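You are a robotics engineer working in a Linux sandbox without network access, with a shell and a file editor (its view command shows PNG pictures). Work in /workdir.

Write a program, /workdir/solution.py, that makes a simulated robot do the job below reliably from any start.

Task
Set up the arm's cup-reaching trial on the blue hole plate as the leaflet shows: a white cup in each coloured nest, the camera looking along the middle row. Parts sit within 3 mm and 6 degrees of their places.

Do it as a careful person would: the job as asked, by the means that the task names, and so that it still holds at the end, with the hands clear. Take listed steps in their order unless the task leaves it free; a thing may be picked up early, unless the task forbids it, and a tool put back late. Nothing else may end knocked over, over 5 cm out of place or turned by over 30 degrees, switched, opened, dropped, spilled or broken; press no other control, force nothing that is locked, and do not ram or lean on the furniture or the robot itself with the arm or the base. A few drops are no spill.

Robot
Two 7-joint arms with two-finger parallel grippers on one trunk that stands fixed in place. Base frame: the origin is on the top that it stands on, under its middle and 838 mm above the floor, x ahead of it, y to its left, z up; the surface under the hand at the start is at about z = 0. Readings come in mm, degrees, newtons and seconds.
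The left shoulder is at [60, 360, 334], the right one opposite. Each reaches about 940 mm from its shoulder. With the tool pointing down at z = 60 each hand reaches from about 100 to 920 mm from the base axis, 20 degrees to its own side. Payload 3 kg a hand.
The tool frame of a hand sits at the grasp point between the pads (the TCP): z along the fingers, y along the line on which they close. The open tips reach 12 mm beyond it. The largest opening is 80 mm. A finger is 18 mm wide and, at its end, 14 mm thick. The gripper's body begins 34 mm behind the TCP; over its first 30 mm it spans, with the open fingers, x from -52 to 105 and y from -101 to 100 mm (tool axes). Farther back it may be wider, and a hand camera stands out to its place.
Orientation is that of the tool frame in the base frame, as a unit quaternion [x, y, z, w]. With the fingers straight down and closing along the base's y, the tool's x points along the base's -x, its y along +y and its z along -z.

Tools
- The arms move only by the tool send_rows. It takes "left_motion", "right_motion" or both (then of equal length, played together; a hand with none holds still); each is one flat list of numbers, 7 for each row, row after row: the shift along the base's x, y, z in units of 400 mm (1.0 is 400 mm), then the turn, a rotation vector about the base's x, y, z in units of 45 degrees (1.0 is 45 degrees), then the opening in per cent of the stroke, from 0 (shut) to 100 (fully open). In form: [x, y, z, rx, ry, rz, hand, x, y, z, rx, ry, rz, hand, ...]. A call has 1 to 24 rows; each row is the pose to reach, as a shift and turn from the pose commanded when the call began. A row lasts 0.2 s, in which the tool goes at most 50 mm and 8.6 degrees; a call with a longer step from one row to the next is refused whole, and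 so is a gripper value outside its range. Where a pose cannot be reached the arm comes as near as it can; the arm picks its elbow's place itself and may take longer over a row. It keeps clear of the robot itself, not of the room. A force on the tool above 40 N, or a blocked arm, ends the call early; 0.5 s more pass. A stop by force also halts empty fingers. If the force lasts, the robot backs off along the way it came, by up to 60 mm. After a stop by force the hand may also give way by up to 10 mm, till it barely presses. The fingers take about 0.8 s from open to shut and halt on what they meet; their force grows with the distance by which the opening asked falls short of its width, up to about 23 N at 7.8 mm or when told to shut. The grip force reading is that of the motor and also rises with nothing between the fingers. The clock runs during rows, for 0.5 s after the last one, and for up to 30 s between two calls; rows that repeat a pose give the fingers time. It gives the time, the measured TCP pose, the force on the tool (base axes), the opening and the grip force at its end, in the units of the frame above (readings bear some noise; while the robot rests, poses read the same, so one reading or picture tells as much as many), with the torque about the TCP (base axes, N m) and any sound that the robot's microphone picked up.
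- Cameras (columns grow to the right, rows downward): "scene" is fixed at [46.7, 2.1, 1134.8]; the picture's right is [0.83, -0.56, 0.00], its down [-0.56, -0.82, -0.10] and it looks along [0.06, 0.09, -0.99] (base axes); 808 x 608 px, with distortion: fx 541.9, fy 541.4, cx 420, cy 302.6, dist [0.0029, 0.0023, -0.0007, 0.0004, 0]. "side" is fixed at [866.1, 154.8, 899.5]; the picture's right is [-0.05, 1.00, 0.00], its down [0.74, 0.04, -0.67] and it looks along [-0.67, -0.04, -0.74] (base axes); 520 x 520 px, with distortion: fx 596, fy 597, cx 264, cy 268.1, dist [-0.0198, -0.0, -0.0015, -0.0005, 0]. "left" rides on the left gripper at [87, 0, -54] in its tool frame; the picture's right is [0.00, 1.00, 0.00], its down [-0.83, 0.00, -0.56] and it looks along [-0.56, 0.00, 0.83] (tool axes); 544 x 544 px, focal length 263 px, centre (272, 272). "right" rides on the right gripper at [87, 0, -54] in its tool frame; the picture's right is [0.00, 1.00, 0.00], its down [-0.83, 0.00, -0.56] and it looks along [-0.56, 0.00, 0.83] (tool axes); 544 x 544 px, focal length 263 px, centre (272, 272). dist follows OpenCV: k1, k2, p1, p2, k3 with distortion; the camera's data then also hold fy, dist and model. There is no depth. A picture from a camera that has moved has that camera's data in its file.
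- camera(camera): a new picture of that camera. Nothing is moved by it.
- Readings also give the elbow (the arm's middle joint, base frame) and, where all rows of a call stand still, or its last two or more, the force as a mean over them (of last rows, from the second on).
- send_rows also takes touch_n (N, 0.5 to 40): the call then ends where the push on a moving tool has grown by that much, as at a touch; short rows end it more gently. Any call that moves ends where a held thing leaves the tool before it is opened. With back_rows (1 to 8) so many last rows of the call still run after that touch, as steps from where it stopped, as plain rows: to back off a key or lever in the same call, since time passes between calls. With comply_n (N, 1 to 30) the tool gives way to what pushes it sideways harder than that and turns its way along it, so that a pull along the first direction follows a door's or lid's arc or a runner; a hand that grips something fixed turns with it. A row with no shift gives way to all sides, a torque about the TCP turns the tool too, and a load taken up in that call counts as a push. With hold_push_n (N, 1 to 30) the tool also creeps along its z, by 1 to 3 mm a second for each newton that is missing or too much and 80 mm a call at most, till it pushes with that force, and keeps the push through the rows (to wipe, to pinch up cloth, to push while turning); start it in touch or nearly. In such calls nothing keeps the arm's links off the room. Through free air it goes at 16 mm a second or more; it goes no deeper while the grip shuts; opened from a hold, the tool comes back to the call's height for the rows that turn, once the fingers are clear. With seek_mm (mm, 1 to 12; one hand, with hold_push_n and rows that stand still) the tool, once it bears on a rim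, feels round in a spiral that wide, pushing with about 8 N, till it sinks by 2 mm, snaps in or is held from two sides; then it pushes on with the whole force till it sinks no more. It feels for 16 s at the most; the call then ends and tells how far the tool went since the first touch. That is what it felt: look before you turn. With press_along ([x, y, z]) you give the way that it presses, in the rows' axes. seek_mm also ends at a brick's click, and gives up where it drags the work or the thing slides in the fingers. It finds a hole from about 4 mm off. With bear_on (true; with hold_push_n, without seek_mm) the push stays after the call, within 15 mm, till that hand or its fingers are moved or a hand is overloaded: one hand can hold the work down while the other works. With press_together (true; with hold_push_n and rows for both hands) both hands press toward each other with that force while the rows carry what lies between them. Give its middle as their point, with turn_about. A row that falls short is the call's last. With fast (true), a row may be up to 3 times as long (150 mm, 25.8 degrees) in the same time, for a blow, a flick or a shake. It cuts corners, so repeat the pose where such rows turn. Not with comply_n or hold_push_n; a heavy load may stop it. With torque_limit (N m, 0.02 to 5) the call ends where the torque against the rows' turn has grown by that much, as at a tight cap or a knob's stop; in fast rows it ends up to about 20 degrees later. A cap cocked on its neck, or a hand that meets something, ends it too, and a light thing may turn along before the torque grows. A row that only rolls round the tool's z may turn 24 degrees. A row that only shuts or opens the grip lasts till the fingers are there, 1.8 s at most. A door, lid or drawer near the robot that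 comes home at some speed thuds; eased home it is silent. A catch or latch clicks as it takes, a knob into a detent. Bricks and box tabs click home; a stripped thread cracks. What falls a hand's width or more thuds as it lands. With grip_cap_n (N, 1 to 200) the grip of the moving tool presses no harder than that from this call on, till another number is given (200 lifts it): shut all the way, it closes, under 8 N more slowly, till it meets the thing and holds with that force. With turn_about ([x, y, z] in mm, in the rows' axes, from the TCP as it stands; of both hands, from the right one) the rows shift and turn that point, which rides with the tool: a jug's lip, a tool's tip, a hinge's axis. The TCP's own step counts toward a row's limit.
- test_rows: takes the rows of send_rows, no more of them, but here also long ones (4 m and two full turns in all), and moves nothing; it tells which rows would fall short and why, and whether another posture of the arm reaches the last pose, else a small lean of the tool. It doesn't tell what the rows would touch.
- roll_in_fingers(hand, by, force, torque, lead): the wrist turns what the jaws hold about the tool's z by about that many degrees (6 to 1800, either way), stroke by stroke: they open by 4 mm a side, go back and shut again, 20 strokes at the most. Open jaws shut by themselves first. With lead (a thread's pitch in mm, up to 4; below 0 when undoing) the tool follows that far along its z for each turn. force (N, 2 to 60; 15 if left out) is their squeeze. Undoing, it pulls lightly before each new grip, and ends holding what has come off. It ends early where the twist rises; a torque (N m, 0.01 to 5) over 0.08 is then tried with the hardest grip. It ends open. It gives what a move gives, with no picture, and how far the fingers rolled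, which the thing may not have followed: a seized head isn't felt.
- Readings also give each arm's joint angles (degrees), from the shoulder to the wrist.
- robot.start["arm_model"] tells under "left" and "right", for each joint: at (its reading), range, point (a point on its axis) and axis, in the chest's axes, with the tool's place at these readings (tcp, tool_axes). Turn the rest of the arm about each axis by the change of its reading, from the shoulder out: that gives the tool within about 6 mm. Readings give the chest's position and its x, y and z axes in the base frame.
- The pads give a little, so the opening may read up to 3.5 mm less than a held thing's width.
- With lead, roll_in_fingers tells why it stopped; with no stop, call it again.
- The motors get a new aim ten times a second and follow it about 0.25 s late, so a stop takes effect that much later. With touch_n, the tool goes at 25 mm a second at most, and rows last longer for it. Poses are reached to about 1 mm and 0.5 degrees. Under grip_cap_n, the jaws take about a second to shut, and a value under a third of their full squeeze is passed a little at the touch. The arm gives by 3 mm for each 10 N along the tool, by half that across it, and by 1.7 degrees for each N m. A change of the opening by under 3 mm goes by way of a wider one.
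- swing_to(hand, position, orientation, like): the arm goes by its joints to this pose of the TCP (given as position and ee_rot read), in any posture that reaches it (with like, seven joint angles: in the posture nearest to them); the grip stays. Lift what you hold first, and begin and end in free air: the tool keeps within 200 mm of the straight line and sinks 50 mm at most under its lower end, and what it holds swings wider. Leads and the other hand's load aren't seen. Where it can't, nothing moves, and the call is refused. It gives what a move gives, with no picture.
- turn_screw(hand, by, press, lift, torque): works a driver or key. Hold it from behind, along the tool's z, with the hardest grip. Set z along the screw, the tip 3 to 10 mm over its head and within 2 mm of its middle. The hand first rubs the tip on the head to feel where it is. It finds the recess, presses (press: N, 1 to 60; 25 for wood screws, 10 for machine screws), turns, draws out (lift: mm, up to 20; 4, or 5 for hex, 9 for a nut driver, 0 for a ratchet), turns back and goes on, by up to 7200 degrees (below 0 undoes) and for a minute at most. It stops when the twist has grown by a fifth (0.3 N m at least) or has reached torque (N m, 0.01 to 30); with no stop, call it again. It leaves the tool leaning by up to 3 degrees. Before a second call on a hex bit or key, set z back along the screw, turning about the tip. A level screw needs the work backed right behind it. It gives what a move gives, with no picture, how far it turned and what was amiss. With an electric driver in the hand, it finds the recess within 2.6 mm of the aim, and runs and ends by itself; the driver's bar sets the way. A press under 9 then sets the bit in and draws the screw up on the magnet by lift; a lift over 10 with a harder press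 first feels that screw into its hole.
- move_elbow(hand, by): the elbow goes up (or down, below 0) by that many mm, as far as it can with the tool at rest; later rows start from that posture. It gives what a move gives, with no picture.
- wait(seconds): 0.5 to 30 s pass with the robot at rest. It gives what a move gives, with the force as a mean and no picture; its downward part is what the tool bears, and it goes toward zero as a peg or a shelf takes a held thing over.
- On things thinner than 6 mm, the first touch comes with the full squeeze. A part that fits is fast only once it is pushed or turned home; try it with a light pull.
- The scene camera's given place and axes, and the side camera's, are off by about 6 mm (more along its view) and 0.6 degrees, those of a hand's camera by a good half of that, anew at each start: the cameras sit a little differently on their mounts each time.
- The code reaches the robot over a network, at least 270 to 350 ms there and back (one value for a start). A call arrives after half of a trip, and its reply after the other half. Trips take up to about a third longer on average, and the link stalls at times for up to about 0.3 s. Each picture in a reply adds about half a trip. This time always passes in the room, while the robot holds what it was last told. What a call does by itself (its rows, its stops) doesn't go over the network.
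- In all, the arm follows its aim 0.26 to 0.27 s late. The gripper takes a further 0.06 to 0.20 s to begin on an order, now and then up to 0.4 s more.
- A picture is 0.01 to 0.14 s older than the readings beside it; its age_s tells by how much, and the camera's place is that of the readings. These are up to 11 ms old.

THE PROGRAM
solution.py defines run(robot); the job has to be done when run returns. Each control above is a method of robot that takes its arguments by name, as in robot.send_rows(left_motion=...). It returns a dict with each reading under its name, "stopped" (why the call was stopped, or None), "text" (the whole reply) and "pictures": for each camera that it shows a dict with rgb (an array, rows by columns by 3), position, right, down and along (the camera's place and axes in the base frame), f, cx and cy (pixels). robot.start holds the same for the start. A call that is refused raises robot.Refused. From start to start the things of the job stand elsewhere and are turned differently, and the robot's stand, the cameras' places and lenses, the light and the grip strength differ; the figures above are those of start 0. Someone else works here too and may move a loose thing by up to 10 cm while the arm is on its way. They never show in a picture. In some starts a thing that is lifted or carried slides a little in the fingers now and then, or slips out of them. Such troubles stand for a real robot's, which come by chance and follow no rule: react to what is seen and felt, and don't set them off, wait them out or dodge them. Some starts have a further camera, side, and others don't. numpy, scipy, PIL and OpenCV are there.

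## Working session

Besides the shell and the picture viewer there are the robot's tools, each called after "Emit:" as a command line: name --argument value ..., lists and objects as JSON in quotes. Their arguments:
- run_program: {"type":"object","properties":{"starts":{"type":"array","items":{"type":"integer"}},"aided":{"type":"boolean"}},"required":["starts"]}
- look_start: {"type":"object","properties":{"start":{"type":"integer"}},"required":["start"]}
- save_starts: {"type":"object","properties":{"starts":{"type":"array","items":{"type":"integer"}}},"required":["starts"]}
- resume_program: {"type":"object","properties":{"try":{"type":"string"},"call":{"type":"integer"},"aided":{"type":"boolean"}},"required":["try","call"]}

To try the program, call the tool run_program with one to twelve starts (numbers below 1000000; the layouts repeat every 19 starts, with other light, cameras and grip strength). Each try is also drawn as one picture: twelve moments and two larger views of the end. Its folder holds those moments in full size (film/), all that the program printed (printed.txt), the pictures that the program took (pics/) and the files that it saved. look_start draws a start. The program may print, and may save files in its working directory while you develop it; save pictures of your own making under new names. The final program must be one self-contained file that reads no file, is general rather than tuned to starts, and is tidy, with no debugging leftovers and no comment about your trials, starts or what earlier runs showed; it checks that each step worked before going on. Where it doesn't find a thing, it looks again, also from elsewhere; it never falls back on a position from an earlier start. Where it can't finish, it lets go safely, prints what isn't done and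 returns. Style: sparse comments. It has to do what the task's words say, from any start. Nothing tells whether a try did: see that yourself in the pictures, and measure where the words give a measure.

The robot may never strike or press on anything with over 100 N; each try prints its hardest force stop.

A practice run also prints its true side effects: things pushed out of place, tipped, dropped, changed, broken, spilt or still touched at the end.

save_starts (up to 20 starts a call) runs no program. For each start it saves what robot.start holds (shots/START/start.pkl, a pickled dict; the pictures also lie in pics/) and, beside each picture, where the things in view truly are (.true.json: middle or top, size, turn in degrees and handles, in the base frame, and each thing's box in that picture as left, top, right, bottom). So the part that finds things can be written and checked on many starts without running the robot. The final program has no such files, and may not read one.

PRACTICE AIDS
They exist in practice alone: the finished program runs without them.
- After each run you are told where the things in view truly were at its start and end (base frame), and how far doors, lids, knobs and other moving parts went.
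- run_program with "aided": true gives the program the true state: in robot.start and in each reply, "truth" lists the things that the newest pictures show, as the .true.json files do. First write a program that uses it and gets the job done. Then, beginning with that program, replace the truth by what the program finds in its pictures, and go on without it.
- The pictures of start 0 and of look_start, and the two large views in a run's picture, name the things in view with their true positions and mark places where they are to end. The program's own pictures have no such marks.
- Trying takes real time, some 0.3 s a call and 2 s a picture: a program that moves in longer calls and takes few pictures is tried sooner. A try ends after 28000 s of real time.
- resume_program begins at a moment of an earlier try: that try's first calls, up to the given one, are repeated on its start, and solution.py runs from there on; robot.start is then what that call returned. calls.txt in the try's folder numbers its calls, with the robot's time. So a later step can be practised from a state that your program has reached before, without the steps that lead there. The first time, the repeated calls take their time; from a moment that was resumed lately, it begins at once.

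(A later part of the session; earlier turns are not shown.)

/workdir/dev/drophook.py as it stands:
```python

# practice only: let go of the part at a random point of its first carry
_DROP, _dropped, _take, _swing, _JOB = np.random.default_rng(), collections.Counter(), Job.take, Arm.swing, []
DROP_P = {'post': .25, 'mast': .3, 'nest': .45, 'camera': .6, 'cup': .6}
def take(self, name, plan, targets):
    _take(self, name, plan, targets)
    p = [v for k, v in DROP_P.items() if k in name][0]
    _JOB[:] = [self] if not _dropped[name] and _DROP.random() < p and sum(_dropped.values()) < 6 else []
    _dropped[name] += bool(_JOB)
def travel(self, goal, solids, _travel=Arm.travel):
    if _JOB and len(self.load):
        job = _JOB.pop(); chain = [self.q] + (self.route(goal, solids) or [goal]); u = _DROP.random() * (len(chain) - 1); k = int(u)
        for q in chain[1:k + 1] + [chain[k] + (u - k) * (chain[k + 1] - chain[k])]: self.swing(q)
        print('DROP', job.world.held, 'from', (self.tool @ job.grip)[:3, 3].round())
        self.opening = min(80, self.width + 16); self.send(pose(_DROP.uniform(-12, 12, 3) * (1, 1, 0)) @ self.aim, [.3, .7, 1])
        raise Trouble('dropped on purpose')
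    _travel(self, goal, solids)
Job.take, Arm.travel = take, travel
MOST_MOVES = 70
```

```bash
cd /workdir; pkill -f "sim.py stand"; cat src/60*.py; cat dev/sim.py
```

```text
# ---------------------------------------------------------------- choosing a grasp

STANDOFF, LIFT, RUN_UP = 70., 60., 7.
EASY = 4.5
PUSH_GRID, BLOCKED = level_grid(np.arange(-200, 201, 10), np.arange(-200, 201, 10), 0), 99.
SPINS = spin(2, rad(np.arange(0, 360, 15)))
PARKED_ARM = {hand: arm_solids(hand, PARKED, ARMS_APART) for hand in SIDE}
Grasp = collections.namedtuple('Grasp', 'cost hold width key places place_costs')
Plan = collections.namedtuple('Plan', 'cost hand hold width opening entry')
NO_PLAN = Plan(np.inf, *[None] * 5)


def body_room(shape, holds, balls):
    """How far the hand stays from the part's own turned body."""
    points = carry(holds, balls[:, :3])
    across = np.hypot(points[..., 0], points[..., 1])[..., None] - shape.stretches[0]
    return (np.hypot(across, points[..., 2:] - shape.stretches[1]).min(-1) - balls[:, 3]).min(-1)


@functools.cache
def ways_to_hold(shape):
    """For each width: tool poses in the shape's frame that close along its y, with their pitches and costs."""
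    out = []
    for width, low, high in shape.grips:
        deep = [high - 26] * (high - low > 50)
        heights = [*np.linspace(low + 4, high - 4, 2 + int((high - low) / 9)), *deep]
        pitch, height, back = np.array(list(itertools.product(range(-170, 181, 10), heights, (0, 4, 7)))).T
        holds = pose(np.outer(height, UP), pointing_down(0, rad(pitch))) @ pose(np.outer(-back, UP))
        line = carry(np.linalg.inv(holds), np.outer(np.arange(low + .5, high), UP))
        overlap = ((np.abs(line[..., 0]) < 8) & (line[..., 2] > -6) & (line[..., 2] < 10.5)).sum(1)
        clear = (body_room(shape, holds, hand_balls(width + 2)) > -.5) & (body_room(shape, holds, PALM) > 6)
        usable = clear & (overlap >= 7) & ((back == 0) | (np.abs(pitch) > 25))
        shallow = ((14 - high + height).clip(0) + 7 * (height > max(deep, default=high))) * (np.abs(pitch) < 35)
        cost = (2.5 * (1 - overlap / 16).clip(0) + .015 * back ** 2 + .012 * np.abs(height - shape.middle[2])
                + .06 * shallow)
        out.append((width, holds[usable], pitch[usable], cost[usable]))
    return out


def hand_costs(tools, opening, solids, wanted=True, steepest=rad(86), margin=2.):
    """The cost of having the hand at each tool pose, with its straight ways back and up. The table is solids[0]."""
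    balls = hand_balls(opening)
    lean = np.arccos(np.clip(-tools[..., 2, 2], -1, 1))
    live = (lean < steepest) & wanted
    low, room = np.zeros(live.shape), np.full(live.shape, 20.)
    if live.any():
        low[live] = ball_room(solids[:1], tools[live], balls)
    live &= low > margin + .4
    for move, length in [(backed, 0.)] + [(move, length) for length in (15., 35., 65.) for move in (backed, raised)]:
        if live.any():
            on_the_way = ball_room(solids[1:], move(tools[live], length), balls, 62) - .04 * length
            room[live] = np.minimum(room[live], on_the_way)
            live &= room > margin
    return np.where(live, (lean / rad(45)) ** 2 + 3 * (1 - room / 12).clip(0) ** 2 + (1 - low / 8).clip(0), np.inf)


def station(hand, T, solids, near, way_in):
    """The cost and the posture from which the arm goes straight in to T, and can leave back or up."""
    paths = {move: move(T, np.linspace(0, length, 4)) for move, length in ((backed, STANDOFF), (raised, LIFT))}
    if ball_room(PARKED_ARM[OTHER[hand]], np.concatenate(list(paths.values())), PALM).min() < 10:
        return np.inf, None
    Q, solids = postures(hand, T), solids + PARKED_ARM[OTHER[hand]]
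    costs = awkwardness(Q) + .2 * swing_time(Q, near)
    order = np.argsort(costs)[:180:3]
    order = order[arm_room(hand, Q[order], solids) > 0] if len(order) else order
    if not len(order):
        return np.inf, None
    order = order[np.unique(np.linspace(0, 1, 7) ** 2 * (len(order) - 1) // 1).astype(int)]
    ways = {move: follow(hand, Q[order], path[1:]) for move, path in paths.items()}
    passed = np.concatenate(list(ways.values()), 1)
    jerk = np.max([np.abs(np.diff(way, axis=1, prepend=Q[order, None])).max((1, 2)) for way in ways.values()], 0)
    costs = costs[order] + .5 * awkwardness(passed).max(1) + 20 * (jerk - rad(9)).clip(0)
    costs[(arm_room(hand, passed, solids).min(1) < 0) | (jerk > rad(16))] = np.inf
    return costs.min(), ways[way_in][costs.argmin(), -1]


def cheapest(known_costs, further_cost, patience):
    """The best of options whose further costs are slow to work out: its cost, its index and what came with it."""
    best, left = (np.inf, None, None), 8 * patience
    for k in np.argsort(known_costs):
        if known_costs[k] >= best[0] - .4 or left == 0:
            break
        cost, result = further_cost(k)
        left -= 1
        if known_costs[k] + cost < best[0]:
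            best, left = (known_costs[k] + cost, k, result), patience
    return best


def best_station(hand, tools, costs, solids, near, way_in):
    return cheapest(costs, lambda k: station(hand, tools[k], solids, near, way_in), 12)


def level_spin(T):
    """The turn about a part's axis that brings its y level."""
    return spin(2, np.arctan2(T[2, 1], T[2, 0]) if tilt(T) > .05 else 0.)


def grasp_options(name, T, targets, solids, spare, steepest):
    """Grasps that leave the hand room at T and at a target. A single target is keyed: its heading counts."""
    keyed, spins, options = len(targets) == 1, level_spin(T) @ SPINS, []
    lens = lens_solids(name, T)
    for width, holds, pitches, hold_costs in ways_to_hold(SHAPES[name]):
        picks, places = T @ spins @ holds[:, None], (targets @ spins if keyed else targets) @ holds[:, None]
        wanted = ball_room(lens, picks, hand_balls(width)) > 3
        wanted &= (-places[..., 2, 2] > np.cos(steepest)).any(1, keepdims=True)
        pick_costs = hand_costs(picks, width + spare, solids + lens, wanted, steepest) + hold_costs[:, None]
        pick_costs += .3 * (1 + picks[..., :3, 0] @ T[:3, 1]) * bool(lens)
        wanted = np.isfinite(pick_costs) if keyed else np.isfinite(pick_costs).any(1, keepdims=True)
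        place_costs = hand_costs(places, width + spare, solids, wanted, steepest)
        costs = pick_costs + (place_costs if keyed else place_costs.min(1, keepdims=True))
        for pitch, j in itertools.product(np.unique(pitches), range(len(spins))):
            k = np.where(pitches == pitch, costs[:, j], np.inf).argmin()
            ends = slice(j, j + 1) if keyed else slice(None)
            if pitches[k] == pitch and costs[k, j] < np.inf:
                options.append(Grasp(costs[k, j], spins[j] @ holds[k], width, (width, k, j * keyed), places[k, ends],
                                     place_costs[k, ends] - place_costs[k, ends].min()))
    return options


def plan_move(name, T, targets, solids, postures_now, failures):
    """The best grasp that takes a part from T to one of the target poses."""
    def setback(tool):
        """A change of arms costs a little, and a grasp like one that has failed costs much."""
        failed = [gap(tool, other) for other_hand, other in failures if other_hand == hand]
        return (.6 * (np.abs(postures_now[hand] - PARKED).max() < .1)
                + sum(3 * np.exp(-3 * twist @ twist - shift @ shift / 2000) for shift, twist in failed))

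    def arm_cost(k):
        grasp = grasps[k]
        if placing.get(grasp.key) == np.inf:
            return np.inf, None
        cost, entry = station(hand, T @ grasp.hold, solids, postures_now[hand], backed)
        if cost < np.inf and grasp.key not in placing:
            placing[grasp.key] = best_station(hand, grasp.places, grasp.place_costs, solids, entry, raised)[0]
        return cost + placing.get(grasp.key, 0), entry

    best = NO_PLAN
    for spare, steepest, surcharge, good_enough in ((14, 35, 0, 3.5), (14, 86, 0, 6), (8, 86, 1.2, np.inf)):
        grasps = grasp_options(name, T, targets, solids, spare, rad(steepest))
        for hand in SIDE:
            placing, known = {}, np.array([surcharge + grasp.cost + setback(T @ grasp.hold) for grasp in grasps])
            cost, k, entry = cheapest(np.where(known < best.cost - .4, known, np.inf), arm_cost, 40)
            if cost < best.cost:
                best = Plan(cost, hand, grasps[k].hold, grasps[k].width, grasps[k].width + spare, entry)
        if best.cost < good_enough:
            break
    return best


def lift_cost(name, T, solids):
    """How hard it is for a hand to take a part straight up from where it is; under EASY it has fair room."""
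    if ball_room(solids, raised(T, np.arange(PEG + 2, 120, 8)), part_balls(name)).min() < 1:
        return np.inf
    return min((grasp.cost for grasp in grasp_options(name, T, np.array([T, T]), solids, 12, rad(75))), default=np.inf)


def way_out(name, T, solids):
    """For each shift of a part on PUSH_GRID: how far it then is from an easy grasp; BLOCKED where it cannot lie."""
    shape, balls, shifts = SHAPES[name], part_balls(name), pose(PUSH_GRID)
    below = spot(T, shape.middle) * (1, 1, 0) + (carry(T, balls[:, :3])[:, 2].min() - 4) * UP
    free = (ball_room(solids, shifts @ raised(T, 2.), balls) > -1.5) & (distance(solids, below + PUSH_GRID) < 0)
    elsewhere, costs = free & (np.linalg.norm(PUSH_GRID, axis=2) > 25), np.full(free.shape, BLOCKED - 1)
    for width, holds, _, _ in ways_to_hold(shape):
        tools = (T @ level_spin(T) @ SPINS[:, None] @ holds).reshape(-1, 4, 4)
        tools = tools[hand_costs(tools, width + 14, solids[:1], steepest=rad(35)) < np.inf]
        for tool in np.random.default_rng(0).permutation(tools)[:50]:
            costs = np.minimum(costs, 2 * hand_costs(shifts @ tool, width + 14, solids, elsewhere))
    for _ in range(len(PUSH_GRID)):
        costs = np.where(free, np.minimum(costs, cv2.erode(costs, np.ones((3, 3))) + .5), BLOCKED)
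    return costs


def pushing_poses(name, T, way):
    """Tool poses that have the closed fingertips just behind a part that is to go this way."""
    points, body, fingers = carry(T, part_balls(name)[:, :3]), part_solids(name, T), hand_balls(0)[:-len(PALM)]
    low, high = points.min(0), points.max(0)
    leans = [np.eye(3)] + [turn(2, heading) @ turn(1, lean) @ turn(2, -heading)
                           for heading in rad(np.arange(0, 360, 45)) for lean in rad([15, 30, 45])]
    turns = np.array(leans)[:, None] @ pointing_down(np.arctan2(way[1], way[0]) + rad([0, 90, 180, 270]))
    tools = backed(pose((low + high) * (.5, .5, 0), turns.reshape(-1, 3, 3)), 9.)
    highest, tips = spot(T, SHAPES[name].middle)[2] + 8, carry(tools, fingers[:, :3])[..., 2].min(1) - 3
    heights = [z for z in (low[2] + 4, low[2] + 9, DECK + 2.4, low[2] + 28) if low[2] < z < highest]
    tools = raised(tools, np.subtract.outer(heights, tips)).reshape(-1, 4, 4)
    run_up = pose(np.outer(np.arange(-100, 0, 2), way))
    touching = ball_room(body, run_up[:, None] @ tools, fingers) < 0
    tools = run_up[touching.argmax(0)] @ tools
    return pose(-RUN_UP * way) @ tools[touching.any(0) & (ball_room(body, tools, PALM) > 8)]


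def plan_push(name, T, solids, postures_now):
    """A push with the fingertips that brings a part nearer to the open: hand, entry posture, first pose, stroke."""
    headings = rad(np.arange(0, 360, 15))
    shifts = around(np.c_[[30., 55., 85., 120.]], 0, headings).reshape(-1, 3)
    cells = np.int32((np.multiply.outer(np.linspace(.1, 1, 10), shifts) - PUSH_GRID[0, 0]) / 10 + .5)
    passed = way_out(name, T, solids)[cells[..., 0], cells[..., 1]]
    slant = np.abs(unit(shifts) @ T[:3, 2] * np.cross(unit(shifts), T[:3, 2])[:, 2])
    ranks = np.where(passed.max(0) < BLOCKED, passed[-1] + np.linalg.norm(shifts, axis=1) * (.01 + .04 * slant), np.inf)
    for shift in shifts[np.argsort(ranks)[:min(40, np.isfinite(ranks).sum())]]:
        starts, stroke = pushing_poses(name, T, unit(shift)), shift + RUN_UP * unit(shift)
        costs = hand_costs(starts, 0, solids + part_solids(name, T)) + .04 * starts[:, 2, 3]
        for share in np.linspace(.2, 1, 5):
            costs += hand_costs(pose(share * stroke) @ starts, 0, solids, np.isfinite(costs)) / 5
        options = {hand: best_station(hand, starts, costs, solids, postures_now[hand], backed) for hand in SIDE}
        for hand, (_, k, entry) in sorted(options.items(), key=lambda option: option[1][0]):
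            if k is not None:
                way = np.concatenate([backed(starts[k], np.arange(STANDOFF, 0, -15)),
                                      pose(np.outer(np.linspace(0, 1, 9), stroke)) @ starts[k]])
                if arm_room(hand, follow(hand, entry[None], way), solids + PARKED_ARM[OTHER[hand]]).min() > 0:
                    return hand, entry, starts[k], stroke


def roomiest(places, rooms, least, count, spacing):
    chosen = []
    while len(chosen) < count and rooms.max() > least:
        chosen.append(places[rooms.argmax()])
        rooms = np.where(np.linalg.norm(places - chosen[-1], axis=1) < spacing, 0, rooms)
    return pose(np.reshape(chosen, (-1, 1, 3)))


def standing_places(name, world):
    """Upright poses well clear of the other parts and of the trial: in a spare hole or, for a cup, on the table."""
    shape, others = SHAPES[name], world.clutter(name) + world.trial()
    places = carry(world.plate, ALL_HOLES - PEG * UP) if shape.peg else world.open_ground(shape.radius + 3)
    rooms = distance(others, places + 20 * UP, 130) - .05 * np.linalg.norm(places - world.plate[:3, 3], axis=1)
    return (roomiest(places, rooms, shape.radius, 10, 50) @ SPINS[::2]).reshape(-1, 4, 4)


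def lying_places(name, world, T, for_long, lean=90):
    """Targets in which a part rests in the open, leaning about so much; the trial camera's lens stays as in T."""
    shape = SHAPES[name]
    lean, height = min(shape.rests, key=lambda rest: abs(rest[0] - lean))
    rest, rolls = pose(height * UP, turn(1, rad(lean))) @ pose(-shape.middle), SPINS[::2 if lean == 180 else 12]
    if name == 'camera':
        rest, rolls = rest @ level_spin(rest) @ level_spin(T).T, SPINS[:1]
        rest = raised(rest, -carry(rest, part_balls(name)[:, :3])[:, 2].min())
    places = world.open_ground(np.hypot(shape.middle[2] * .7, shape.radius) + 3)
    rooms = distance(world.clutter(name) + world.trial() * for_long, places + 10 * UP, 170)
    rooms = rooms + places[:, 2] - .1 * np.linalg.norm(places - world.plate[:3, 3], axis=1)
    return [place[0] @ SPINS[(3 * k + j) % 24] @ rest @ rolls for k in (0, 2, 6, 4, 1, 7, 3, 5)
            for j, place in enumerate(roomiest(places, rooms, shape.middle[2] + 15, 4, 110))]
"""planner-level simulation: perfect perception, kinematic robot.  sim.py layouts... | sim.py drop seed n"""
from data import *
from mock import Mock
import builtins
G=globals(); import data
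VERB=[0]
def quiet(*a):
    s=' '.join(map(str,a))
    if VERB[0]>1 or (VERB[0] and not s.startswith('  ')): builtins.print(s)
    elif not s.startswith(('  ','MOVE','PUSH','The trial')): NOTES.append(s)
data.print=quiet; NOTES=[]
data.DEV_SAVE=lambda j:None
data.fit_in_hand=lambda name,tool,grip,view,solids:grip
data.fit_lens=lambda T,*a:(T,1.)
class Sim(Job):
    def picture(s,arm): return None
    def survey(s):
        s.sweep(0); s.unsure=False
        if s.world.plate is None: s.world.plate,s.world.leaflet,s.world.parts=s.truth
    def check(s,name): return s.world.parts[name]
    def push(s,name,hand,entry,start,stroke):
        Job.push(s,name,hand,entry,start,stroke); s.moves.append(f'PUSH-{name[0]+name.split()[-1][0]}:{hand[0]}{stroke[:2].round()}z{start[2,3]:.0f}l{180-np.degrees(tilt(start)):.0f}')
    def holding(s): return s.world.held is not None
    def lower(s,target,socket):
        s.arm.slide(target@np.linalg.inv(s.grip)); s.moves.append(f"{s.world.held[0]+s.world.held.split()[-1][0]}:{s.arm.hand[0]}{s.plan.cost:.1f}"+('' if any(np.linalg.norm(gap(target,x)[0])<1 for x in s.world.seats(s.world.held)) else f'*{np.degrees(tilt(target)):.0f}')); return 0.
def simulate(i,change=None,quick=False):
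    r=Mock(data.__dict__,i); j=Sim(r); j.moves=[]; j.truth=list(pickle.load(open(f'/workdir/dev/w{i}.pkl','rb'))); j.truth[0][2,3]=0; NOTES.clear()
    if change: change(j)
    t0=time.time()
    if quick:
        j.sweep=lambda n:[]
        for h,a in j.arms.items(): r.q[h]=PARKED.copy()
        r.start=r.reply(); j.arms={h:Arm(r,h) for h in SIDE}; j.arm=j.arms['right']; j.rise=lambda *a:None
    try: j.build(); res='ok'
    except (Stuck,Trouble) as e: res='STUCK '+str(e)
    j.let_go()
    print(i,res,f'{r.t:.0f}s cpu {time.time()-t0:.0f}',' '.join(j.moves),NOTES,flush=True); return j
def fallen(name,lean,rng):
    """everything else done (or, for parts with later steps, those left where they were); this part lies somewhere"""
    def change(j):
        W=World(); W.plate,W.leaflet,W.parts=j.truth; sh=SHAPES[name]; cups=iter(['cup 1','cup 2','cup 3'])
        order=[next(cups) if k=='cup' else k for k,_ in STEPS]; me=order.index(name)
        for k,n in enumerate(order[:me]): W.parts[n]=W.seat(k)
        h=dict(sh.rests)[lean]
        for _ in range(999):
            p=W.plate@pose((rng.uniform(-220,180),rng.uniform(-330,380),0))
            T=pose(p[:3,3]+h*UP,turn(2,rng.uniform(0,7))@turn(1,rad(lean))@turn(2,rng.uniform(0,7)))@pose(-sh.middle)
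            B=part_balls(name)[:,:3]; T=raised(T,-carry(T,B)[:,2].min())
            if np.all(np.abs(spot(np.linalg.inv(W.plate),p[:3,3])[:2])<(60,115)): T=raised(T,18.)
            if distance(W.hiding(name),carry(T,B)).min()>-.5: break
        W.parts[name]=T; print(name,lean,spot(T,sh.middle).round(),end=' ')
        j.steps_left=lambda:[k for k in Job.steps_left(j) if k<=me]
    return change
def jittered(rng):
    """estimates a little off, and one loose part moved by up to 10 cm"""
    def change(j):
        W=World(); W.plate,W.leaflet,W.parts=j.truth
        for n,T in W.parts.items():
            if T[2,3]<3 or tilt(T)>.1: W.parts[n]=nudged(T,spot(T,SHAPES[n].middle),np.r_[rng.normal(0,.7,2),0,0,0,rng.normal(0,2)])
        for _ in range(999):
            n=rng.choice(list(W.parts)); T=W.parts[n]
            if spot(T,SHAPES[n].middle)[2]>50 or (tilt(T)<.1 and T[2,3]>2): continue
            U=pose(around(rng.uniform(40,100),0,rng.uniform(0,7)))@T; m=spot(U,SHAPES[n].middle)
            if ball_room(W.hiding(n)[1:],U,part_balls(n))>8 and np.hypot(*m[:2])>120: W.parts[n]=U; print(n,m.round(),end=' '); break
    return change
def moved_stand(dx,dy):
    def change(j):
        P,L,parts=j.truth; S=pose((310+dx-P[0,3],10+dy-P[1,3],0)); j.truth=[S@P,S@L,{n:S@T for n,T in parts.items()}]
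        W=World(); W.plate,W.leaflet,W.parts=j.truth; rng=np.random.default_rng(0); print((dx,dy),end=' ')
        for n,T in W.parts.items():
            for _ in range(999):
                U=W.parts[n]; m=spot(U,SHAPES[n].middle)
                if np.hypot(*m[:2])>85 and m[0]>20 and ball_room(PEDESTALS,U,part_balls(n))>40 and (U is T or ball_room(W.hiding(n)[1:],U,part_balls(n))>15): break
                W.parts[n]=pose((rng.uniform(0,250),rng.uniform(-150,150),0))@T
    return change
def from_run(name,k=-1):
    def change(j):
        l=Run(name).L[k]; j.truth=[l['plate'],l['leaflet'],dict(l['parts'])]
    return change
if __name__=='__main__':
    a=sys.argv[1:]
    if a[0]=='-v': VERB[0]=1; a=a[1:]
    if a[0]=='drop':
        for seed in range(int(a[3]),int(a[4])):
            rng=np.random.default_rng(seed); simulate(seed%19,fallen(a[1],int(a[2]),rng),True)
    elif a[0]=='jitter':
        for seed in range(int(a[1]),int(a[2])): print(seed,end=' '); simulate(seed%19,jittered(np.random.default_rng(seed)),True)
    elif a[0]=='stand':
        O=[(0,-50),(50,0),(-50,0),(0,100),(0,-100),(100,0),(-100,50),(-100,-50),(50,50),(-50,-50),(-100,100)]
        for seed in range(int(a[1]),int(a[2])): print(seed,end=' '); simulate(seed%19,moved_stand(*O[seed%len(O)]),True)
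    elif a[0]=='run': simulate(int(a[1].split('start')[1])%19,from_run(a[1],int(a[2])),True)
    else:
        for i in map(int,a): simulate(i)
```

```bash
cd /workdir; cat src/20*.py; cat dev/simall.sh dev/build.sh dev/s2.sh
```

```text
# ---------------------------------------------------------------- moving an arm

TRANSIT_MARGIN, ARMS_APART = 18., 21.
NO_LOAD = np.zeros((0, 4))
PEDESTALS = pedestal('left') + pedestal('right')


class Trouble(Exception):
    """A move did not go as planned; the caller looks again and tries anew."""


class Refusal(Trouble):
    """A move was turned down or had no clear way; nothing was touched."""


def nearest(centres, radii, others, other_radii):
    spans = np.linalg.norm(centres[..., :, None, :] - others[..., None, :, :], axis=-1)
    return (spans - radii[:, None] - other_radii).min((-1, -2))


def ball_room(solids, tools, balls, within=100.):
    return (distance(solids, carry(tools, balls[:, :3]), within) - balls[:, 3]).min(-1)


def arm_room(hand, q, solids):
    """Above zero where the arm keeps its margins to the room, to the robot's body and to its joints' ends."""
    links = frames(hand, q)
    centres, palm = arm_centres(hand, links), carry(links[7], PALM[:, :3])
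    return np.min([
        (distance(solids, centres[..., FREE_ARM, :]) - ARM_RADII[FREE_ARM]).min(-1) - 10,
        (distance(pedestal(hand), centres[..., FOREARM, :]) - ARM_RADII[FOREARM]).min(-1) - 35,
        ball_room(PEDESTALS, links[7], PALM) - 45,
        ball_room(TRUNK, links[7], PALM) - 10,
        nearest(palm, PALM[:, 3], centres[..., UPPER_ARM, :], ARM_RADII[UPPER_ARM]) - 50,
        nearest(centres[..., WRIST, :], ARM_RADII[WRIST], centres[..., UPPER_ARM, :], ARM_RADII[UPPER_ARM]) - 22,
        10 * (np.degrees(limit_room(q)) - 2)], 0)


def arm_solids(hand, q, margin=0.):
    links = frames(hand, q)
    solids = ([ball(r, c) for r, c in zip(ARM_RADII, arm_centres(hand, links))] + pedestal(hand)
              + [box((-52, -101, -160), (30, 101, -34), links[7]), box((30, -20, -100), (115, 20, -45), links[7]),
                 box((-10, -65, -34), (10, 65, 12), links[7])])
    return [(T, half + margin) for T, half in solids]


def awkwardness(q):
    cramped = np.clip(1 - np.minimum(q - LOW, HIGH - q) / rad([25, 15, 25, 8, 25, 15, 25]), 0, None)
    return 6 * (cramped ** 2).sum(-1) + .4 * (q[..., [2, 4]] ** 2).sum(-1)


def swing_time(a, b):
    return np.abs(a - b).max(-1) / rad(45) + .2 * np.abs(a - b).sum(-1)


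def joint_line(a, b):
    return np.linspace(a, b, 6 + int(np.abs(a - b).sum() / rad(4)))


class Arm:
    def __init__(self, robot, hand):
        self.robot, self.hand = robot, hand
        self.read(robot.start)
        self.aim, self.opening = self.tool, self.width
        self.load, self.refused = NO_LOAD, []
        self.rng = np.random.default_rng(0)

    def read(self, reply):
        hand = self.hand
        self.tool = pose(reply[hand + '_position'], Rot.from_quat(reply[hand + '_ee_rot']).as_matrix())
        self.q, self.width = rad(reply[hand + '_joint angles']), reply[hand + '_width']
        self.t, self.F = reply['time'], reply.get(hand + '_contact_force')  #DEV
        return reply.get('stopped')

    def call(self, control, aim, **arguments):
        try:
            stopped = self.read(control(**arguments))
        except self.robot.Refused as refusal:
            print('REFUSED', np.degrees(self.q).round(), np.round(arguments.get('like', 0)), refusal)  #DEV
            raise Refusal(f'the {self.hand} arm refused a move: {refusal}')
        arrived = not stopped and apart(self.tool, aim) < 7
        self.aim = aim if arrived else self.tool
        print(f"  {self.t:.0f}s {self.hand} {'swing' if 'like' in arguments else 'rows'} {' '.join(k[:5] for k in arguments if 'motion' not in k and k not in ('hand', 'position', 'orientation', 'like'))} at {self.tool[:3, 3].round(1)} off {gap(aim, self.tool)[0].round(1)} {np.degrees(np.linalg.norm(gap(aim, self.tool)[1])):.1f} w {self.width} F {self.F} {stopped and stopped[:60] or ''}")  #DEV
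        return arrived

    def send(self, T, shares, **options):
        shift, twist = gap(self.aim, T)
        rows = np.c_[np.outer(shares, shift / 400), np.outer(shares, twist / rad(45)),
                     np.full(len(shares), np.clip(self.opening / .8, 0, 100))]
        return self.call(self.robot.send_rows, T, **{self.hand + '_motion': rows.ravel().tolist()}, **options)

    def slide(self, T, step=22., **options):
        """Moves the tool straight to T and tells whether it got there."""
        shift, twist = gap(self.aim, T)
        count = int(np.clip(np.ceil(max(np.linalg.norm(shift) / step, np.linalg.norm(twist) / rad(5))), 1, 24))
        share = np.arange(1, count + 1) / count
        return self.send(T, share if 'touch_n' in options else share ** 2 * (3 - 2 * share), **options)

    def settle(self, T, within):
        """Takes out what is left of the aiming error, in small steps."""
        for _ in range(3):
            shift = gap(self.tool, T)[0]
            if np.linalg.norm(shift) < within or not self.send(pose(shift) @ self.aim, [1], touch_n=4):
                break

    def stay(self, rows, **options):
        return self.send(self.aim, np.ones(rows), **options)

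    def set_fingers(self, opening, **options):
        self.opening = opening
        self.stay(1, **options)

    def swing(self, goal):
        """Goes along the joint line, in pieces that keep near the straight way."""
        start = self.q
        line = joint_line(start, goal)
        tools = frames(self.hand, line)[7]
        way = tools[:, :3, 3]
        astray = np.linalg.norm(way - np.linspace(way[0], way[-1], len(way)), axis=1).max()
        if astray > 150 or way[:, 2].min() < min(way[0, 2], way[-1, 2]) - 30:
            self.swing((start + goal) / 2)
            return self.swing(goal)
        T = tools[-1]
        if not self.call(self.robot.swing_to, T, hand=self.hand, position=T[:3, 3].tolist(),
                         orientation=Rot.from_matrix(T[:3, :3]).as_quat().tolist(), like=np.degrees(goal).tolist()):
            raise Trouble(f'the {self.hand} arm was stopped on its way')
        if np.abs(self.q - goal).max() > rad(25):
            raise Trouble(f'the {self.hand} arm took another posture')

    def via_postures(self, goal):
        ends = [self.q, goal]
        lifts = [raised(frames(self.hand, q)[7], np.arange(25., 301, 25)) for q in ends]
        vias = [follow(self.hand, q[None], lift)[0, [0, 1, 3, 6, 11]] for q, lift in zip(ends, lifts)]
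        mixes = self.rng.uniform(-.1, 1.1, (70, 1)) + self.rng.normal(0, .2, (70, 7))
        high = [np.vstack([q, via])[limit_room(np.vstack([q, via])) > 0][-1] for q, via in zip(ends, vias)]
        spread = high[0] + mixes * (high[1] - high[0]) + self.rng.normal(0, .2, (70, 7))
        return np.vstack(vias + [(vias[0] + vias[1]) / 2, spread])

    def route(self, goal, solids):
        """The quickest chain of clear joint lines to the goal posture; empty if there is none."""
        balls = np.vstack([hand_balls(max(self.width, self.opening)), self.load])
        vias = self.via_postures(goal)
        nodes = np.vstack([self.q, goal, vias[arm_room(self.hand, vias, solids) > 0]])
        tools = frames(self.hand, nodes)[7]
        rooms, bends = ball_room(solids, tools, balls), np.minimum(arm_room(self.hand, nodes, solids), 0)

        def clear(i, j):
            if any(np.abs(nodes[[i, j]] - ends).max() < .25 for ends in self.refused):
                return False
            line = joint_line(nodes[i], nodes[j])
            way = frames(self.hand, line)[7]
            need = [rooms[k] - 1 + .1 * np.linalg.norm(way[:, :3, 3] - tools[k, :3, 3], axis=1) for k in (0, 1)]
            return ((ball_room(solids, way, balls) > np.minimum(np.minimum(*need), TRANSIT_MARGIN)).all()
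                    and arm_room(self.hand, line, solids).min() > min(bends[i], bends[j]) - 3)

        reached, queue = {}, [(0., 0., 0, 0)]
        while queue and 1 not in reached:
            _, cost, i, parent = heapq.heappop(queue)
            if i in reached or (i and not clear(parent, i)):
                continue
            reached[i] = reached.get(parent, []) + [nodes[i]]
            for j in range(1, len(nodes)):
                if j not in reached and (j == 1 or rooms[j] > min(rooms[:2].min(), TRANSIT_MARGIN)):
                    total = cost + 1.5 + swing_time(nodes[i], nodes[j]) + apart(tools[i], tools[j]) / 200
                    heapq.heappush(queue, (total + swing_time(nodes[j], goal), total, j, i))
        return reached.get(1, [])[1:]

    def travel(self, goal, solids):
        for _ in range(5):
            for q in self.route(goal, solids):
                try:
                    self.swing(q)
                except Refusal:
                    self.refused.append((self.q, q))
                    break
                if np.array_equal(q, goal):
                    return
        raise Refusal(f'no clear way for the {self.hand} arm')

    def best_posture(self, T, solids):
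        Q = postures(self.hand, T)
        Q = Q[arm_room(self.hand, Q, solids) > 0] if len(Q) else Q
        return Q[np.argmin(awkwardness(Q) + swing_time(Q, self.q))] if len(Q) else None
#!/bin/bash
cd /workdir/dev; export OMP_NUM_THREADS=1 OPENBLAS_NUM_THREADS=1
(timeout 1500 python3 sim.py 0 1 2 3 4 5 6 7 8 9 > /tmp/a.txt 2>&1 & timeout 1500 python3 sim.py 10 11 12 13 14 15 16 17 18 > /tmp/b.txt 2>&1; wait); cat /tmp/a.txt /tmp/b.txt | cut -c1-260
#!/bin/bash
# build.sh dev|drop|final
cd /workdir
case $1 in
final) cat src/*.py | grep -v '#DEV$' > solution.py;;
drop) cat src/*.py dev/devlog.py dev/drophook.py > solution.py;;
corner) cat src/*.py dev/devlog.py dev/cornerhook.py > solution.py;;
*) cat src/*.py dev/devlog.py > solution.py;;
esac
python3 -c "import ast;ast.parse(open('/workdir/solution.py').read())" && wc -l solution.py
#!/bin/bash
# very short account: moves and troubles
for d in /workdir/runs/$1; do echo "== $(basename $d)"; python3 - $d <<'PY'
import sys,re
out='';pic=0
for l in open(sys.argv[1]+'/log.txt'):
    l=l.rstrip()
    if l.startswith('   picture'): pic=int(l.split()[1])
    if l.startswith('MOVE'):
        m=re.match(r'MOVE (.*) (left|right) (\S+) to \[(.*?)\] (\d+) hold \[.*\] (\S+)',l); out+=f" | {m[1].replace(' ','')[:9]} {m[2][0]}{m[3]}>{','.join(x.rstrip('.') for x in m[4].split())} p{float(m[6]):.0f}"
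    elif l.startswith('PUSH'): out+=' | '+re.sub(r'\s+',' ',l.replace('.',''))
    elif 'lowered' in l:
        z=float(l.split()[-1].strip('[]') or l.split()[-2]); out+=f' L{z}' if abs(z)>2.5 else ''
    elif 'lens check' in l: out+=' lens'+l.strip(' ]').split()[-1]
    elif 'seek' in l: out+=' SEEK'
    elif l.startswith('found') and out: out+=' {'+re.sub(r'\s+',' ',re.sub(r'\.\d\b|\.(?=[ \]])','',l[6:]))+f' #{pic}}}'
    elif l.startswith(('dropped','cpu')): pass
    elif not l.startswith((' ','found','again')): out+='\n  ! '+l[:90]+f' #{pic}'
o=[]
for x in out.split('\n'):
    if x not in o[-4:]: o.append(x)
print('\n'.join(o))
PY
done
```

```bash
cd /workdir/dev; export OMP_NUM_THREADS=1 OPENBLAS_NUM_THREADS=1; (timeout 400 python3 sim.py -v stand 10 11 > /tmp/s10.txt 2>&1 & timeout 400 python3 sim.py -v stand 35 36 > /tmp/s35.txt 2>&1; wait); cut -c1-200 /tmp/s10.txt | head -40; echo; cut -c1-200 /tmp/s35.txt | head -40
```

```text
(no output)
```

```bash
cd /workdir; cat src/50*.py
```

```text
# ---------------------------------------------------------------- what is known of the table

SURE, DOUBTFUL, GONE = .48, .3, .22
PLAIN_LENS = .15
UNSEEN_ROOM = walls(pose((210, 60, 0)), 470) + [box((-900, -900, -200), (1100, 900, 268))]
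DEV_FITS = []  #DEV


def lens_solids(name, T):
    return LENS.solids(T @ LENS_MOUNT) if name == 'camera' else []


def part_solids(name, T):
    return SHAPES[name].solids(T) + lens_solids(name, T)


def part_balls(name):
    if name != 'camera':
        return SHAPES[name].balls
    return np.vstack([CAMERA.balls, np.c_[carry(LENS_MOUNT, LENS.balls[:, :3]), LENS.balls[:, 3]]])


def aligned(T, axis, pivot):
    """T turned the short way about a point of its own, so that its z lies along the axis."""
    return pose(spot(T, pivot), Rot.align_vectors([axis], [T[:3, 2]])[0].as_matrix() @ T[:3, :3]) @ pose(-pivot)


def alike(shape, A, B, shift, lean):
    return np.linalg.norm(spot(A - B, shape.middle)) < shift and A[:3, 2] @ B[:3, 2] > np.cos(lean)


def dark_area(T, headings, views, solids):
    """For each heading of the lens: how much of it shows dark, less what should and does not."""
    mounts = spin(2, headings) @ LENS_MOUNT
    points = carry(mounts, LENS.skin).reshape(-1, 3)
    patches = LENS.skin_normals * np.hypot(*LENS.skin[:, :2].T)[:, None]
    normals = carry(pose(R=mounts[:, :3, :3]), patches).reshape(-1, 3)
    total, placed = 0, carry(T, points)
    for view in views:
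        eye = spot(np.linalg.inv(T), view.place[:3, 3])
        seen = CAMERA.in_sight(points, eye) & in_plain_view(view, placed, solids)
        dark = view.sample(view.paints['black'], placed) - .4 * view.sample(view.open, placed)
        total += view.weight(T[:3, 3]) * (normals * unit(eye - points)).sum(-1).clip(0) * seen * dark
    return total.reshape(len(headings), -1).sum(1) / 100


def fit_lens(T, views, solids, within=180):
    """Turns the trial camera about its axis to where its lens is seen, and tells how plainly it is."""
    headings = rad(np.linspace(-within, within, 49))
    areas = dark_area(T, headings, views, solids)
    T, headings = T @ spin(2, headings[areas.argmax()]), rad(np.arange(-10, 10.1, .5))
    seen = glimpses(LENS, T @ LENS_MOUNT, views, solids + CAMERA.solids(T))
    lenses = T @ spin(2, headings) @ LENS_MOUNT
    scores = match(LENS, seen, lenses, 1) + match(LENS, seen, lenses) - headings ** 2
    return T @ spin(2, headings[scores.argmax()]), areas.max()


class World:
    def __init__(self):
        self.plate = self.leaflet = None
        self.mounts = {hand: np.eye(4) for hand in SIDE}
        self.parts, self.views, self.sightings = {}, [], []
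        self.held, self.trapped, self.mirages = None, None, []

    def missing(self):
        return [name for name in SHAPES if name not in self.parts and name != self.held]

    def loose_solids(self, without):
        return [solid for name, T in self.parts.items() if name not in without for solid in part_solids(name, T)]

    def solids(self, *without):
        """Everything in the way of an arm. What has not been found yet is given ample room."""
        if self.plate is None:
            return TRUNK + UNSEEN_ROOM
        stand = self.stand() or [box((130, -400, 0), (500, 400, 268), self.plate)]
        return fixtures(self.plate) + walls(self.plate) + stand + self.loose_solids(without)

    def stand(self):
        return [] if self.leaflet is None else LEAFLET.solids(self.leaflet)

    def hiding(self, *without):
        return fixtures(self.plate) + walls(self.plate) + PEDESTALS + self.stand() + self.loose_solids(without)

    def seat(self, step):
        return self.plate @ pose(STEPS[step][1])

    def seats(self, name):
        return [self.seat(step) for step, (kind, _) in enumerate(STEPS) if name.startswith(kind)]

    def seat_near(self, name, T):
        return next((seat for seat in self.seats(name) if apart(T, seat) < 6), None)

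    def clutter(self, *without):
        berth = [ball(100, T[:3, 3]) for name, T in self.parts.items() if name == self.trapped and name not in without]
        return TRUNK + PEDESTALS + self.stand() + self.loose_solids(without) + berth

    def trial(self):
        return [rod(27, 0, 80, self.seat(step)) for step in range(len(STEPS))]

    def open_ground(self, radius):
        """Level places of this radius on the table and on the plate."""
        grid = level_grid(np.arange(-180, 200, 15), np.arange(-375, 380, 15), 0).reshape(-1, 3)
        on_plate = (np.abs(grid[:, :2]) < (80 - radius, 135 - radius)).all(1)
        on_table = distance(fittings(np.eye(4)), grid) > radius
        return carry(self.plate, np.vstack([grid[on_plate] + DECK * UP, grid[on_table]]))

    def occupant(self, step):
        """The part that sits in this step's place as it should, or None."""
        for name, T in self.parts.items():
            shift, twist = gap(self.seat(step), T)
            centred = np.linalg.norm(shift) < (2.6 if SHAPES[name].peg else 2.1) and tilt(T) < rad(4)
            if name.startswith(STEPS[step][0]) and centred and (name != 'camera' or abs(twist[2]) < rad(3.25)):
                return name

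    def placed(self):
        return [self.occupant(step) for step in range(len(STEPS))]

    def unplaced(self):
        return [name for name in self.tops() if name not in self.placed()]

    def tops(self):
        return [name for name, T in self.parts.items() if not self.covered(T)]

    def stack(self, name):
        return [other for other, T in self.parts.items() if np.hypot(*gap(T, self.parts[name])[0][:2]) < 5]

    def floor(self, shape, T):
        """The height of the foot of a part that stands here: on the table, on the plate or a rail, or in a hole."""
        raised_ground = distance(fixtures(self.plate), T[:3, 3] * (1, 1, 0) + 10 * UP) < 0
        in_hole = np.hypot(*(carry(self.plate, ALL_HOLES) - T[:3, 3])[:, :2].T).min() < 4
        return DECK * raised_ground - shape.peg * in_hole

    def calibrate(self, views):
        for view in views:
            holes = spot_holes(view, self.plate)
            if len(holes) > 2:
                self.sightings.append((view.hand, view.given, view.optics, holes))
        self.plate, self.mounts = fit_mounts(self.sightings, self.plate)
        for view in self.views + views:
            view.place = view.given @ self.mounts[view.hand]

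    def find_furniture(self):
        if self.plate is None:
            self.plate = rough_plate(self.views)
            for _ in range(2 if self.plate is not None else 0):
                self.sightings = []
                self.calibrate(self.views)
            if len(self.sightings) < 3:
                self.plate = None
        if self.plate is not None:
            T, score = find_leaflet(self.views, self.plate)
            self.leaflet = T if score > DOUBTFUL else self.leaflet

    def fit(self, name, T, solids):
        """The best pose near T and its score. A part that is nearly upright is also tried as standing level."""
        shape = SHAPES[name]
        fits = [refine(shape, T, self.views, solids, shift_and_lean(T, 4, 8))]
        T = fits[0][0]
        if tilt(T) < rad(16):
            fits, T = fits[:int(tilt(T) > rad(8))], aligned(T, UP, shape.middle)
            seat = self.seat_near(name, T)
            drop = (self.floor(shape, T) if seat is None else seat[2, 3]) - T[2, 3]
            T = raised(T, drop) if abs(drop) < (7 if seat is None else 3) else T
            fits.append(refine(shape, T, self.views, solids, FLAT[:2], (1, 0)))
        return max((self.weigh(name, *fit, solids) for fit in fits), key=lambda fit: fit[1])

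    def weigh(self, name, T, score, solids):
        """A pose counts for less where it floats, sinks in, leans oddly, is hardly in view or has misled before."""
        shape, views = SHAPES[name], self.views
        if name == 'camera':
            T, area = fit_lens(T, views, solids)
            score += np.clip(.2 * (area - .2), -.1, .05)
        points = part_balls(name)[:, :3]
        points = points[points[:, 2] >= shape.peg] if tilt(T) < .1 and T[2, 3] > 2 else points
        adrift = abs(distance(solids, carry(T, points)).min()) * (self.seat_near(name, T) is None)
        odd = min(abs(tilt(T) - rad(lean)) for lean, _ in shape.rests) > rad(7)
        seen = glimpses(shape, T, views, solids)
        sights = sum(weight * view.shows(T, edge).mean() for view, weight, edge, *_ in seen)
        mirages = sum(other is shape and alike(shape, T, mirage, 15, rad(30)) for other, mirage in self.mirages)
        return T, (score + .03 * (tilt(T) < .01) - .03 * odd - min(.03 * max(adrift - 2, 0), .2)
                   - .2 * max(1.6 - sights, 0) - .05 * mirages)

    def find(self, name, hints, least):
        solids, best = self.hiding(), (None, least)
        guesses = likely_poses(SHAPES[name], self.views, self.plate, self.seats(name), solids)
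        for k, T in enumerate(itertools.chain(hints, itertools.islice(guesses, 14))):
            if k > 2 and best[1] > SURE:
                break
            best = max(best, self.fit(name, T, solids), key=lambda fit: fit[1])
        if best[0] is not None:
            self.parts[name] = best[0]
            print('found', name, round(best[1], 2), spot(best[0], SHAPES[name].middle).round(1), np.degrees(tilt(best[0])).round())  #DEV

    def search(self, least):
        """Checks the known parts in the survey's pictures, top ones first, then looks for the others."""
        wanted = {name: [] for name in self.missing()}
        mistakable = {SHAPES[name].paint for name in wanted}
        for name in reversed([name for name in SHAPES if name in self.parts]):
            known = self.parts[name]
            if not self.covered(known):
                T, score = self.fit(name, known, self.hiding(name))
                print('again', name, round(score, 2), spot(T - known, SHAPES[name].middle).round(1), np.degrees(gap(known, T)[1]).round())  #DEV
                turned = name == 'camera' and T[:3, 1] @ known[:3, 1] < np.cos(rad(4))
                if score < (.4 if SHAPES[name].paint in mistakable else DOUBTFUL):
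                    wanted[name] = [self.parts.pop(name)]
                elif turned or not alike(SHAPES[name], known, T, 3, rad(6)):
                    self.parts[name] = T
        for bar, (name, hints) in itertools.product((SURE, least), wanted.items()):
            if name not in self.parts and hints and self.covered(hints[0]):
                self.parts[name] = hints[0]
            elif name not in self.parts:
                self.find(name, hints, bar)

    def covered(self, T):
        """Whether another part rests on top of the one at T."""
        return any(np.hypot(*gap(T, other)[0][:2]) < 5 and other[2, 3] > T[2, 3] + 10 for other in self.parts.values())

    def track(self, name, view, must_see):
        """Where a close picture shows a known part, with the score, which is None if it is hardly in view."""
        shape, T = SHAPES[name], self.parts[name]
        solids = self.hiding(name) + lens_solids(name, T)
        seen = glimpses(shape, T, [view], solids)
        whole = len(shape.outline(spot(np.linalg.inv(T), view.place[:3, 3]))[0])
        share = sum(weight * view.shows(T, edge).sum() for _, weight, edge, *_ in seen) / whole
        if share < (.25 if must_see else .7):
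            return T, None
        freedoms = FLAT[:2 if tilt(T) < rad(3) else 3] * 1.5
        found, score = refine(shape, T, [view], solids, freedoms, (1, 0), .004)
        if alike(shape, T, found, 3, rad(5)):
            return found, score
        return refine(shape, found, [view], solids, freedoms, trust=.002)

    def lose(self, name):
        self.mirages.append((SHAPES[name], self.parts.pop(name)))


def fit_in_hand(name, tool, grip, view, solids):
    """The held part's pose in the tool's frame: as it was grasped, unless it has plainly slid or turned."""
    shape, T = SHAPES[name], tool @ grip
    (x, y, z), middle = tool[:3, :3].T, spot(T, shape.middle)
    sight = unit(middle - view.place[:3, 3])
    # Two slides and a turn between the pads; the last two only take up the errors of the hand's camera.
    freedoms = np.array([np.r_[x, 0, 0, 0], np.r_[z, 0, 0, 0], np.r_[np.cross(y, middle - tool[:3, 3]) * rad(1), y],
                         np.r_[y, 0, 0, 0], np.r_[sight, 0, 0, 0]])

    def fit(start, doubts, levels):
        return refine(shape, start, [view], solids + lens_solids(name, start), freedoms * np.c_[doubts], levels, .012)

    seen_at, score = fit(T, [.7, .7, .8, 1.2, 2], (1, 0))
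    bar, seen = max(1.55 * score, DOUBTFUL), glimpses(shape, T, [view], solids + lens_solids(name, T))
    DEV_FITS[:] = score, 0  #DEV
    for angle in (0, -15, 15, -30, 30):
        slides = level_grid(np.arange(-32, 33, 4), np.arange(-8, 37, 4), angle).reshape(-1, 3)
        starts = nudged(T, middle, slides @ freedoms[:3])
        starts = starts[distance(shape.solids(np.eye(4)), spot(np.linalg.inv(starts), tool[:3, 3])) < 9]
        odds = match(shape, seen, starts, 2) - .003 * np.linalg.norm(spot(starts - T, shape.middle), axis=1)
        slid, score = fit(starts[odds.argmax()], [3, 3, 6 if angle else 2, 1.2, 0], (2, 1, 0))
        end_on = abs(sight @ slid[:3, 2]) > np.cos(rad(18))
        if not (angle and end_on): DEV_FITS[1] = max(score, DEV_FITS[1])  #DEV
        if score > bar and not (angle and end_on):
            seen_at, bar, grip = slid, score + .06, np.linalg.inv(tool) @ slid
            grip[1, 3] = 0
    if name == 'camera':
        turned, area = fit_lens(seen_at, [view], solids, 15)
        if area > PLAIN_LENS:
            return grip @ np.linalg.inv(seen_at) @ turned
    return grip
```

```bash
cd /workdir/dev; export OMP_NUM_THREADS=1 OPENBLAS_NUM_THREADS=1; (timeout 500 python3 -u sim.py -v stand 10 11 > /tmp/s10.txt 2>&1 & timeout 500 python3 -u sim.py -v stand 35 36 > /tmp/s35.txt 2>&1; wait); cut -c1-200 /tmp/s10.txt | head -30; echo; cut -c1-200 /tmp/s35.txt | head -30
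```

```text
10 (-100, 100) MOVE tall post right 2.4 to [193.  65.  31.] 2 hold [-7.  0. 50.] 90.0 open 40
MOVE tall post right 5.8 to [265.   0.   4.] 24 hold [-5.  0. 62.] 50.0 open 40
MOVE medium post left 2.0 to [265. 110.   4.] 24 hold [ 0.  0. 43.] 10.0 open 40
PUSH short post right [70. 86. 37.] [ 18. -32.   0.] 30.0
PUSH short post right [102.  -1.  23.] [ 0. 37.  0.] 30.0
MOVE green nest right 3.0 to [ 175. -115.    4.] 60 hold [ 0.  0. 25.] 10.0 open 66
MOVE yellow nest right 4.6 to [ 175. -115.    4.] 48 hold [ 1. -1. 21.] 30.0 open 66
MOVE short post right 5.4 to [164. 124.  31.] 2 hold [-7.  0. 16.] 110.0 open 40
MOVE short post right 2.1 to [164. 124.  31.] 2 hold [ 7.  0. 24.] 90.0 open 40
MOVE short post right 1.8 to [164. 124.  31.] 2 hold [ 7.  0. 24.] 90.0 open 40
MOVE short post right 1.8 to [164. 124.  31.] 2 hold [ 7.  0. 24.] 90.0 open 40
MOVE short post right 1.8 to [164. 124.  31.] 2 hold [ 7.  0. 24.] 90.0 open 40
MOVE short post right 1.8 to [164. 124.  31.] 2 hold [ 7.  0. 24.] 90.0 open 40
MOVE short post right 1.8 to [164. 124.  31.] 2 hold [ 7.  0. 24.] 90.0 open 40
MOVE short post right 1.8 to [164. 124.  31.] 2 hold [ 7.  0. 24.] 90.0 open 40
MOVE short post right 1.8 to [164. 124.  31.] 2 hold [ 7.  0. 24.] 90.0 open 40
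MOVE short post right 1.8 to [164. 124.  31.] 2 hold [ 7.  0. 24.] 90.0 open 40
MOVE short post right 1.8 to [164. 124.  31.] 2 hold [ 7.  0. 24.] 90.0 open 40
MOVE short post right 1.8 to [164. 124.  31.] 2 hold [ 7.  0. 24.] 90.0 open 40
MOVE short post right 1.8 to [164. 124.  31.] 2 hold [ 7.  0. 24.] 90.0 open 40
MOVE short post right 1.8 to [164. 124.  31.] 2 hold [ 7.  0. 24.] 90.0 open 40
MOVE short post right 1.8 to [164. 124.  31.] 2 hold [ 7.  0. 24.] 90.0 open 40
MOVE short post right 1.8 to [164. 124.  31.] 2 hold [ 7.  0. 24.] 90.0 open 40
MOVE short post right 1.8 to [164. 124.  31.] 2 hold [ 7.  0. 24.] 90.0 open 40
MOVE short post right 1.8 to [164. 124.  31.] 2 hold [ 7.  0. 24.] 90.0 open 40
MOVE short post right 1.8 to [164. 124.  31.] 2 hold [ 7.  0. 24.] 90.0 open 40
MOVE short post right 1.8 to [164. 124.  31.] 2 hold [ 7.  0. 24.] 90.0 open 40
MOVE short post right 1.8 to [164. 124.  31.] 2 hold [ 7.  0. 24.] 90.0 open 40
MOVE short post right 1.8 to [164. 124.  31.] 2 hold [ 7.  0. 24.] 90.0 open 40
MOVE short post right 1.8 to [164. 124.  31.] 2 hold [ 7.  0. 24.] 90.0 open 40

35 (-50, 0) MOVE tall post left 2.4 to [213.  25.  31.] 2 hold [-7.  0. 50.] 90.0 open 40
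MOVE tall post left 5.9 to [ 315. -100.    4.] 24 hold [-4.  0. 63.] 40.0 open 40
MOVE medium post left 1.0 to [315.  10.   4.] 24 hold [ 0.  0. 43.] 0.0 open 40
MOVE short post left 1.6 to [205. -45.   4.] 24 hold [ 0.  0. 40.] 10.0 open 40
MOVE mast left 1.3 to [260. 120.   4.] 24 hold [  0.   0. 103.] 10.0 open 40
MOVE red nest left 1.5 to [205. -45.  34.] 24 hold [ 0.  0. 25.] 10.0 open 66
MOVE yellow nest left 2.5 to [315.  10.  59.] 24 hold [-2.  0. 21.] 30.0 open 66
MOVE green nest left 1.6 to [ 315. -100.   84.] 24 hold [ 0.  0. 22.] 0.0 open 66
PUSH camera right [221. 433.  45.] [ -0. -37.   0.] 30.0
PUSH camera right [204. 285.  24.] [10. 36.  0.] 15.0
PUSH camera right [270. 374.  24.] [-37.   0.   0.] 15.0
MOVE cup 1 right 0.8 to [ 260. -275.    0.] 120 hold [ 0.  0. 37.] 0.0 open 66
```

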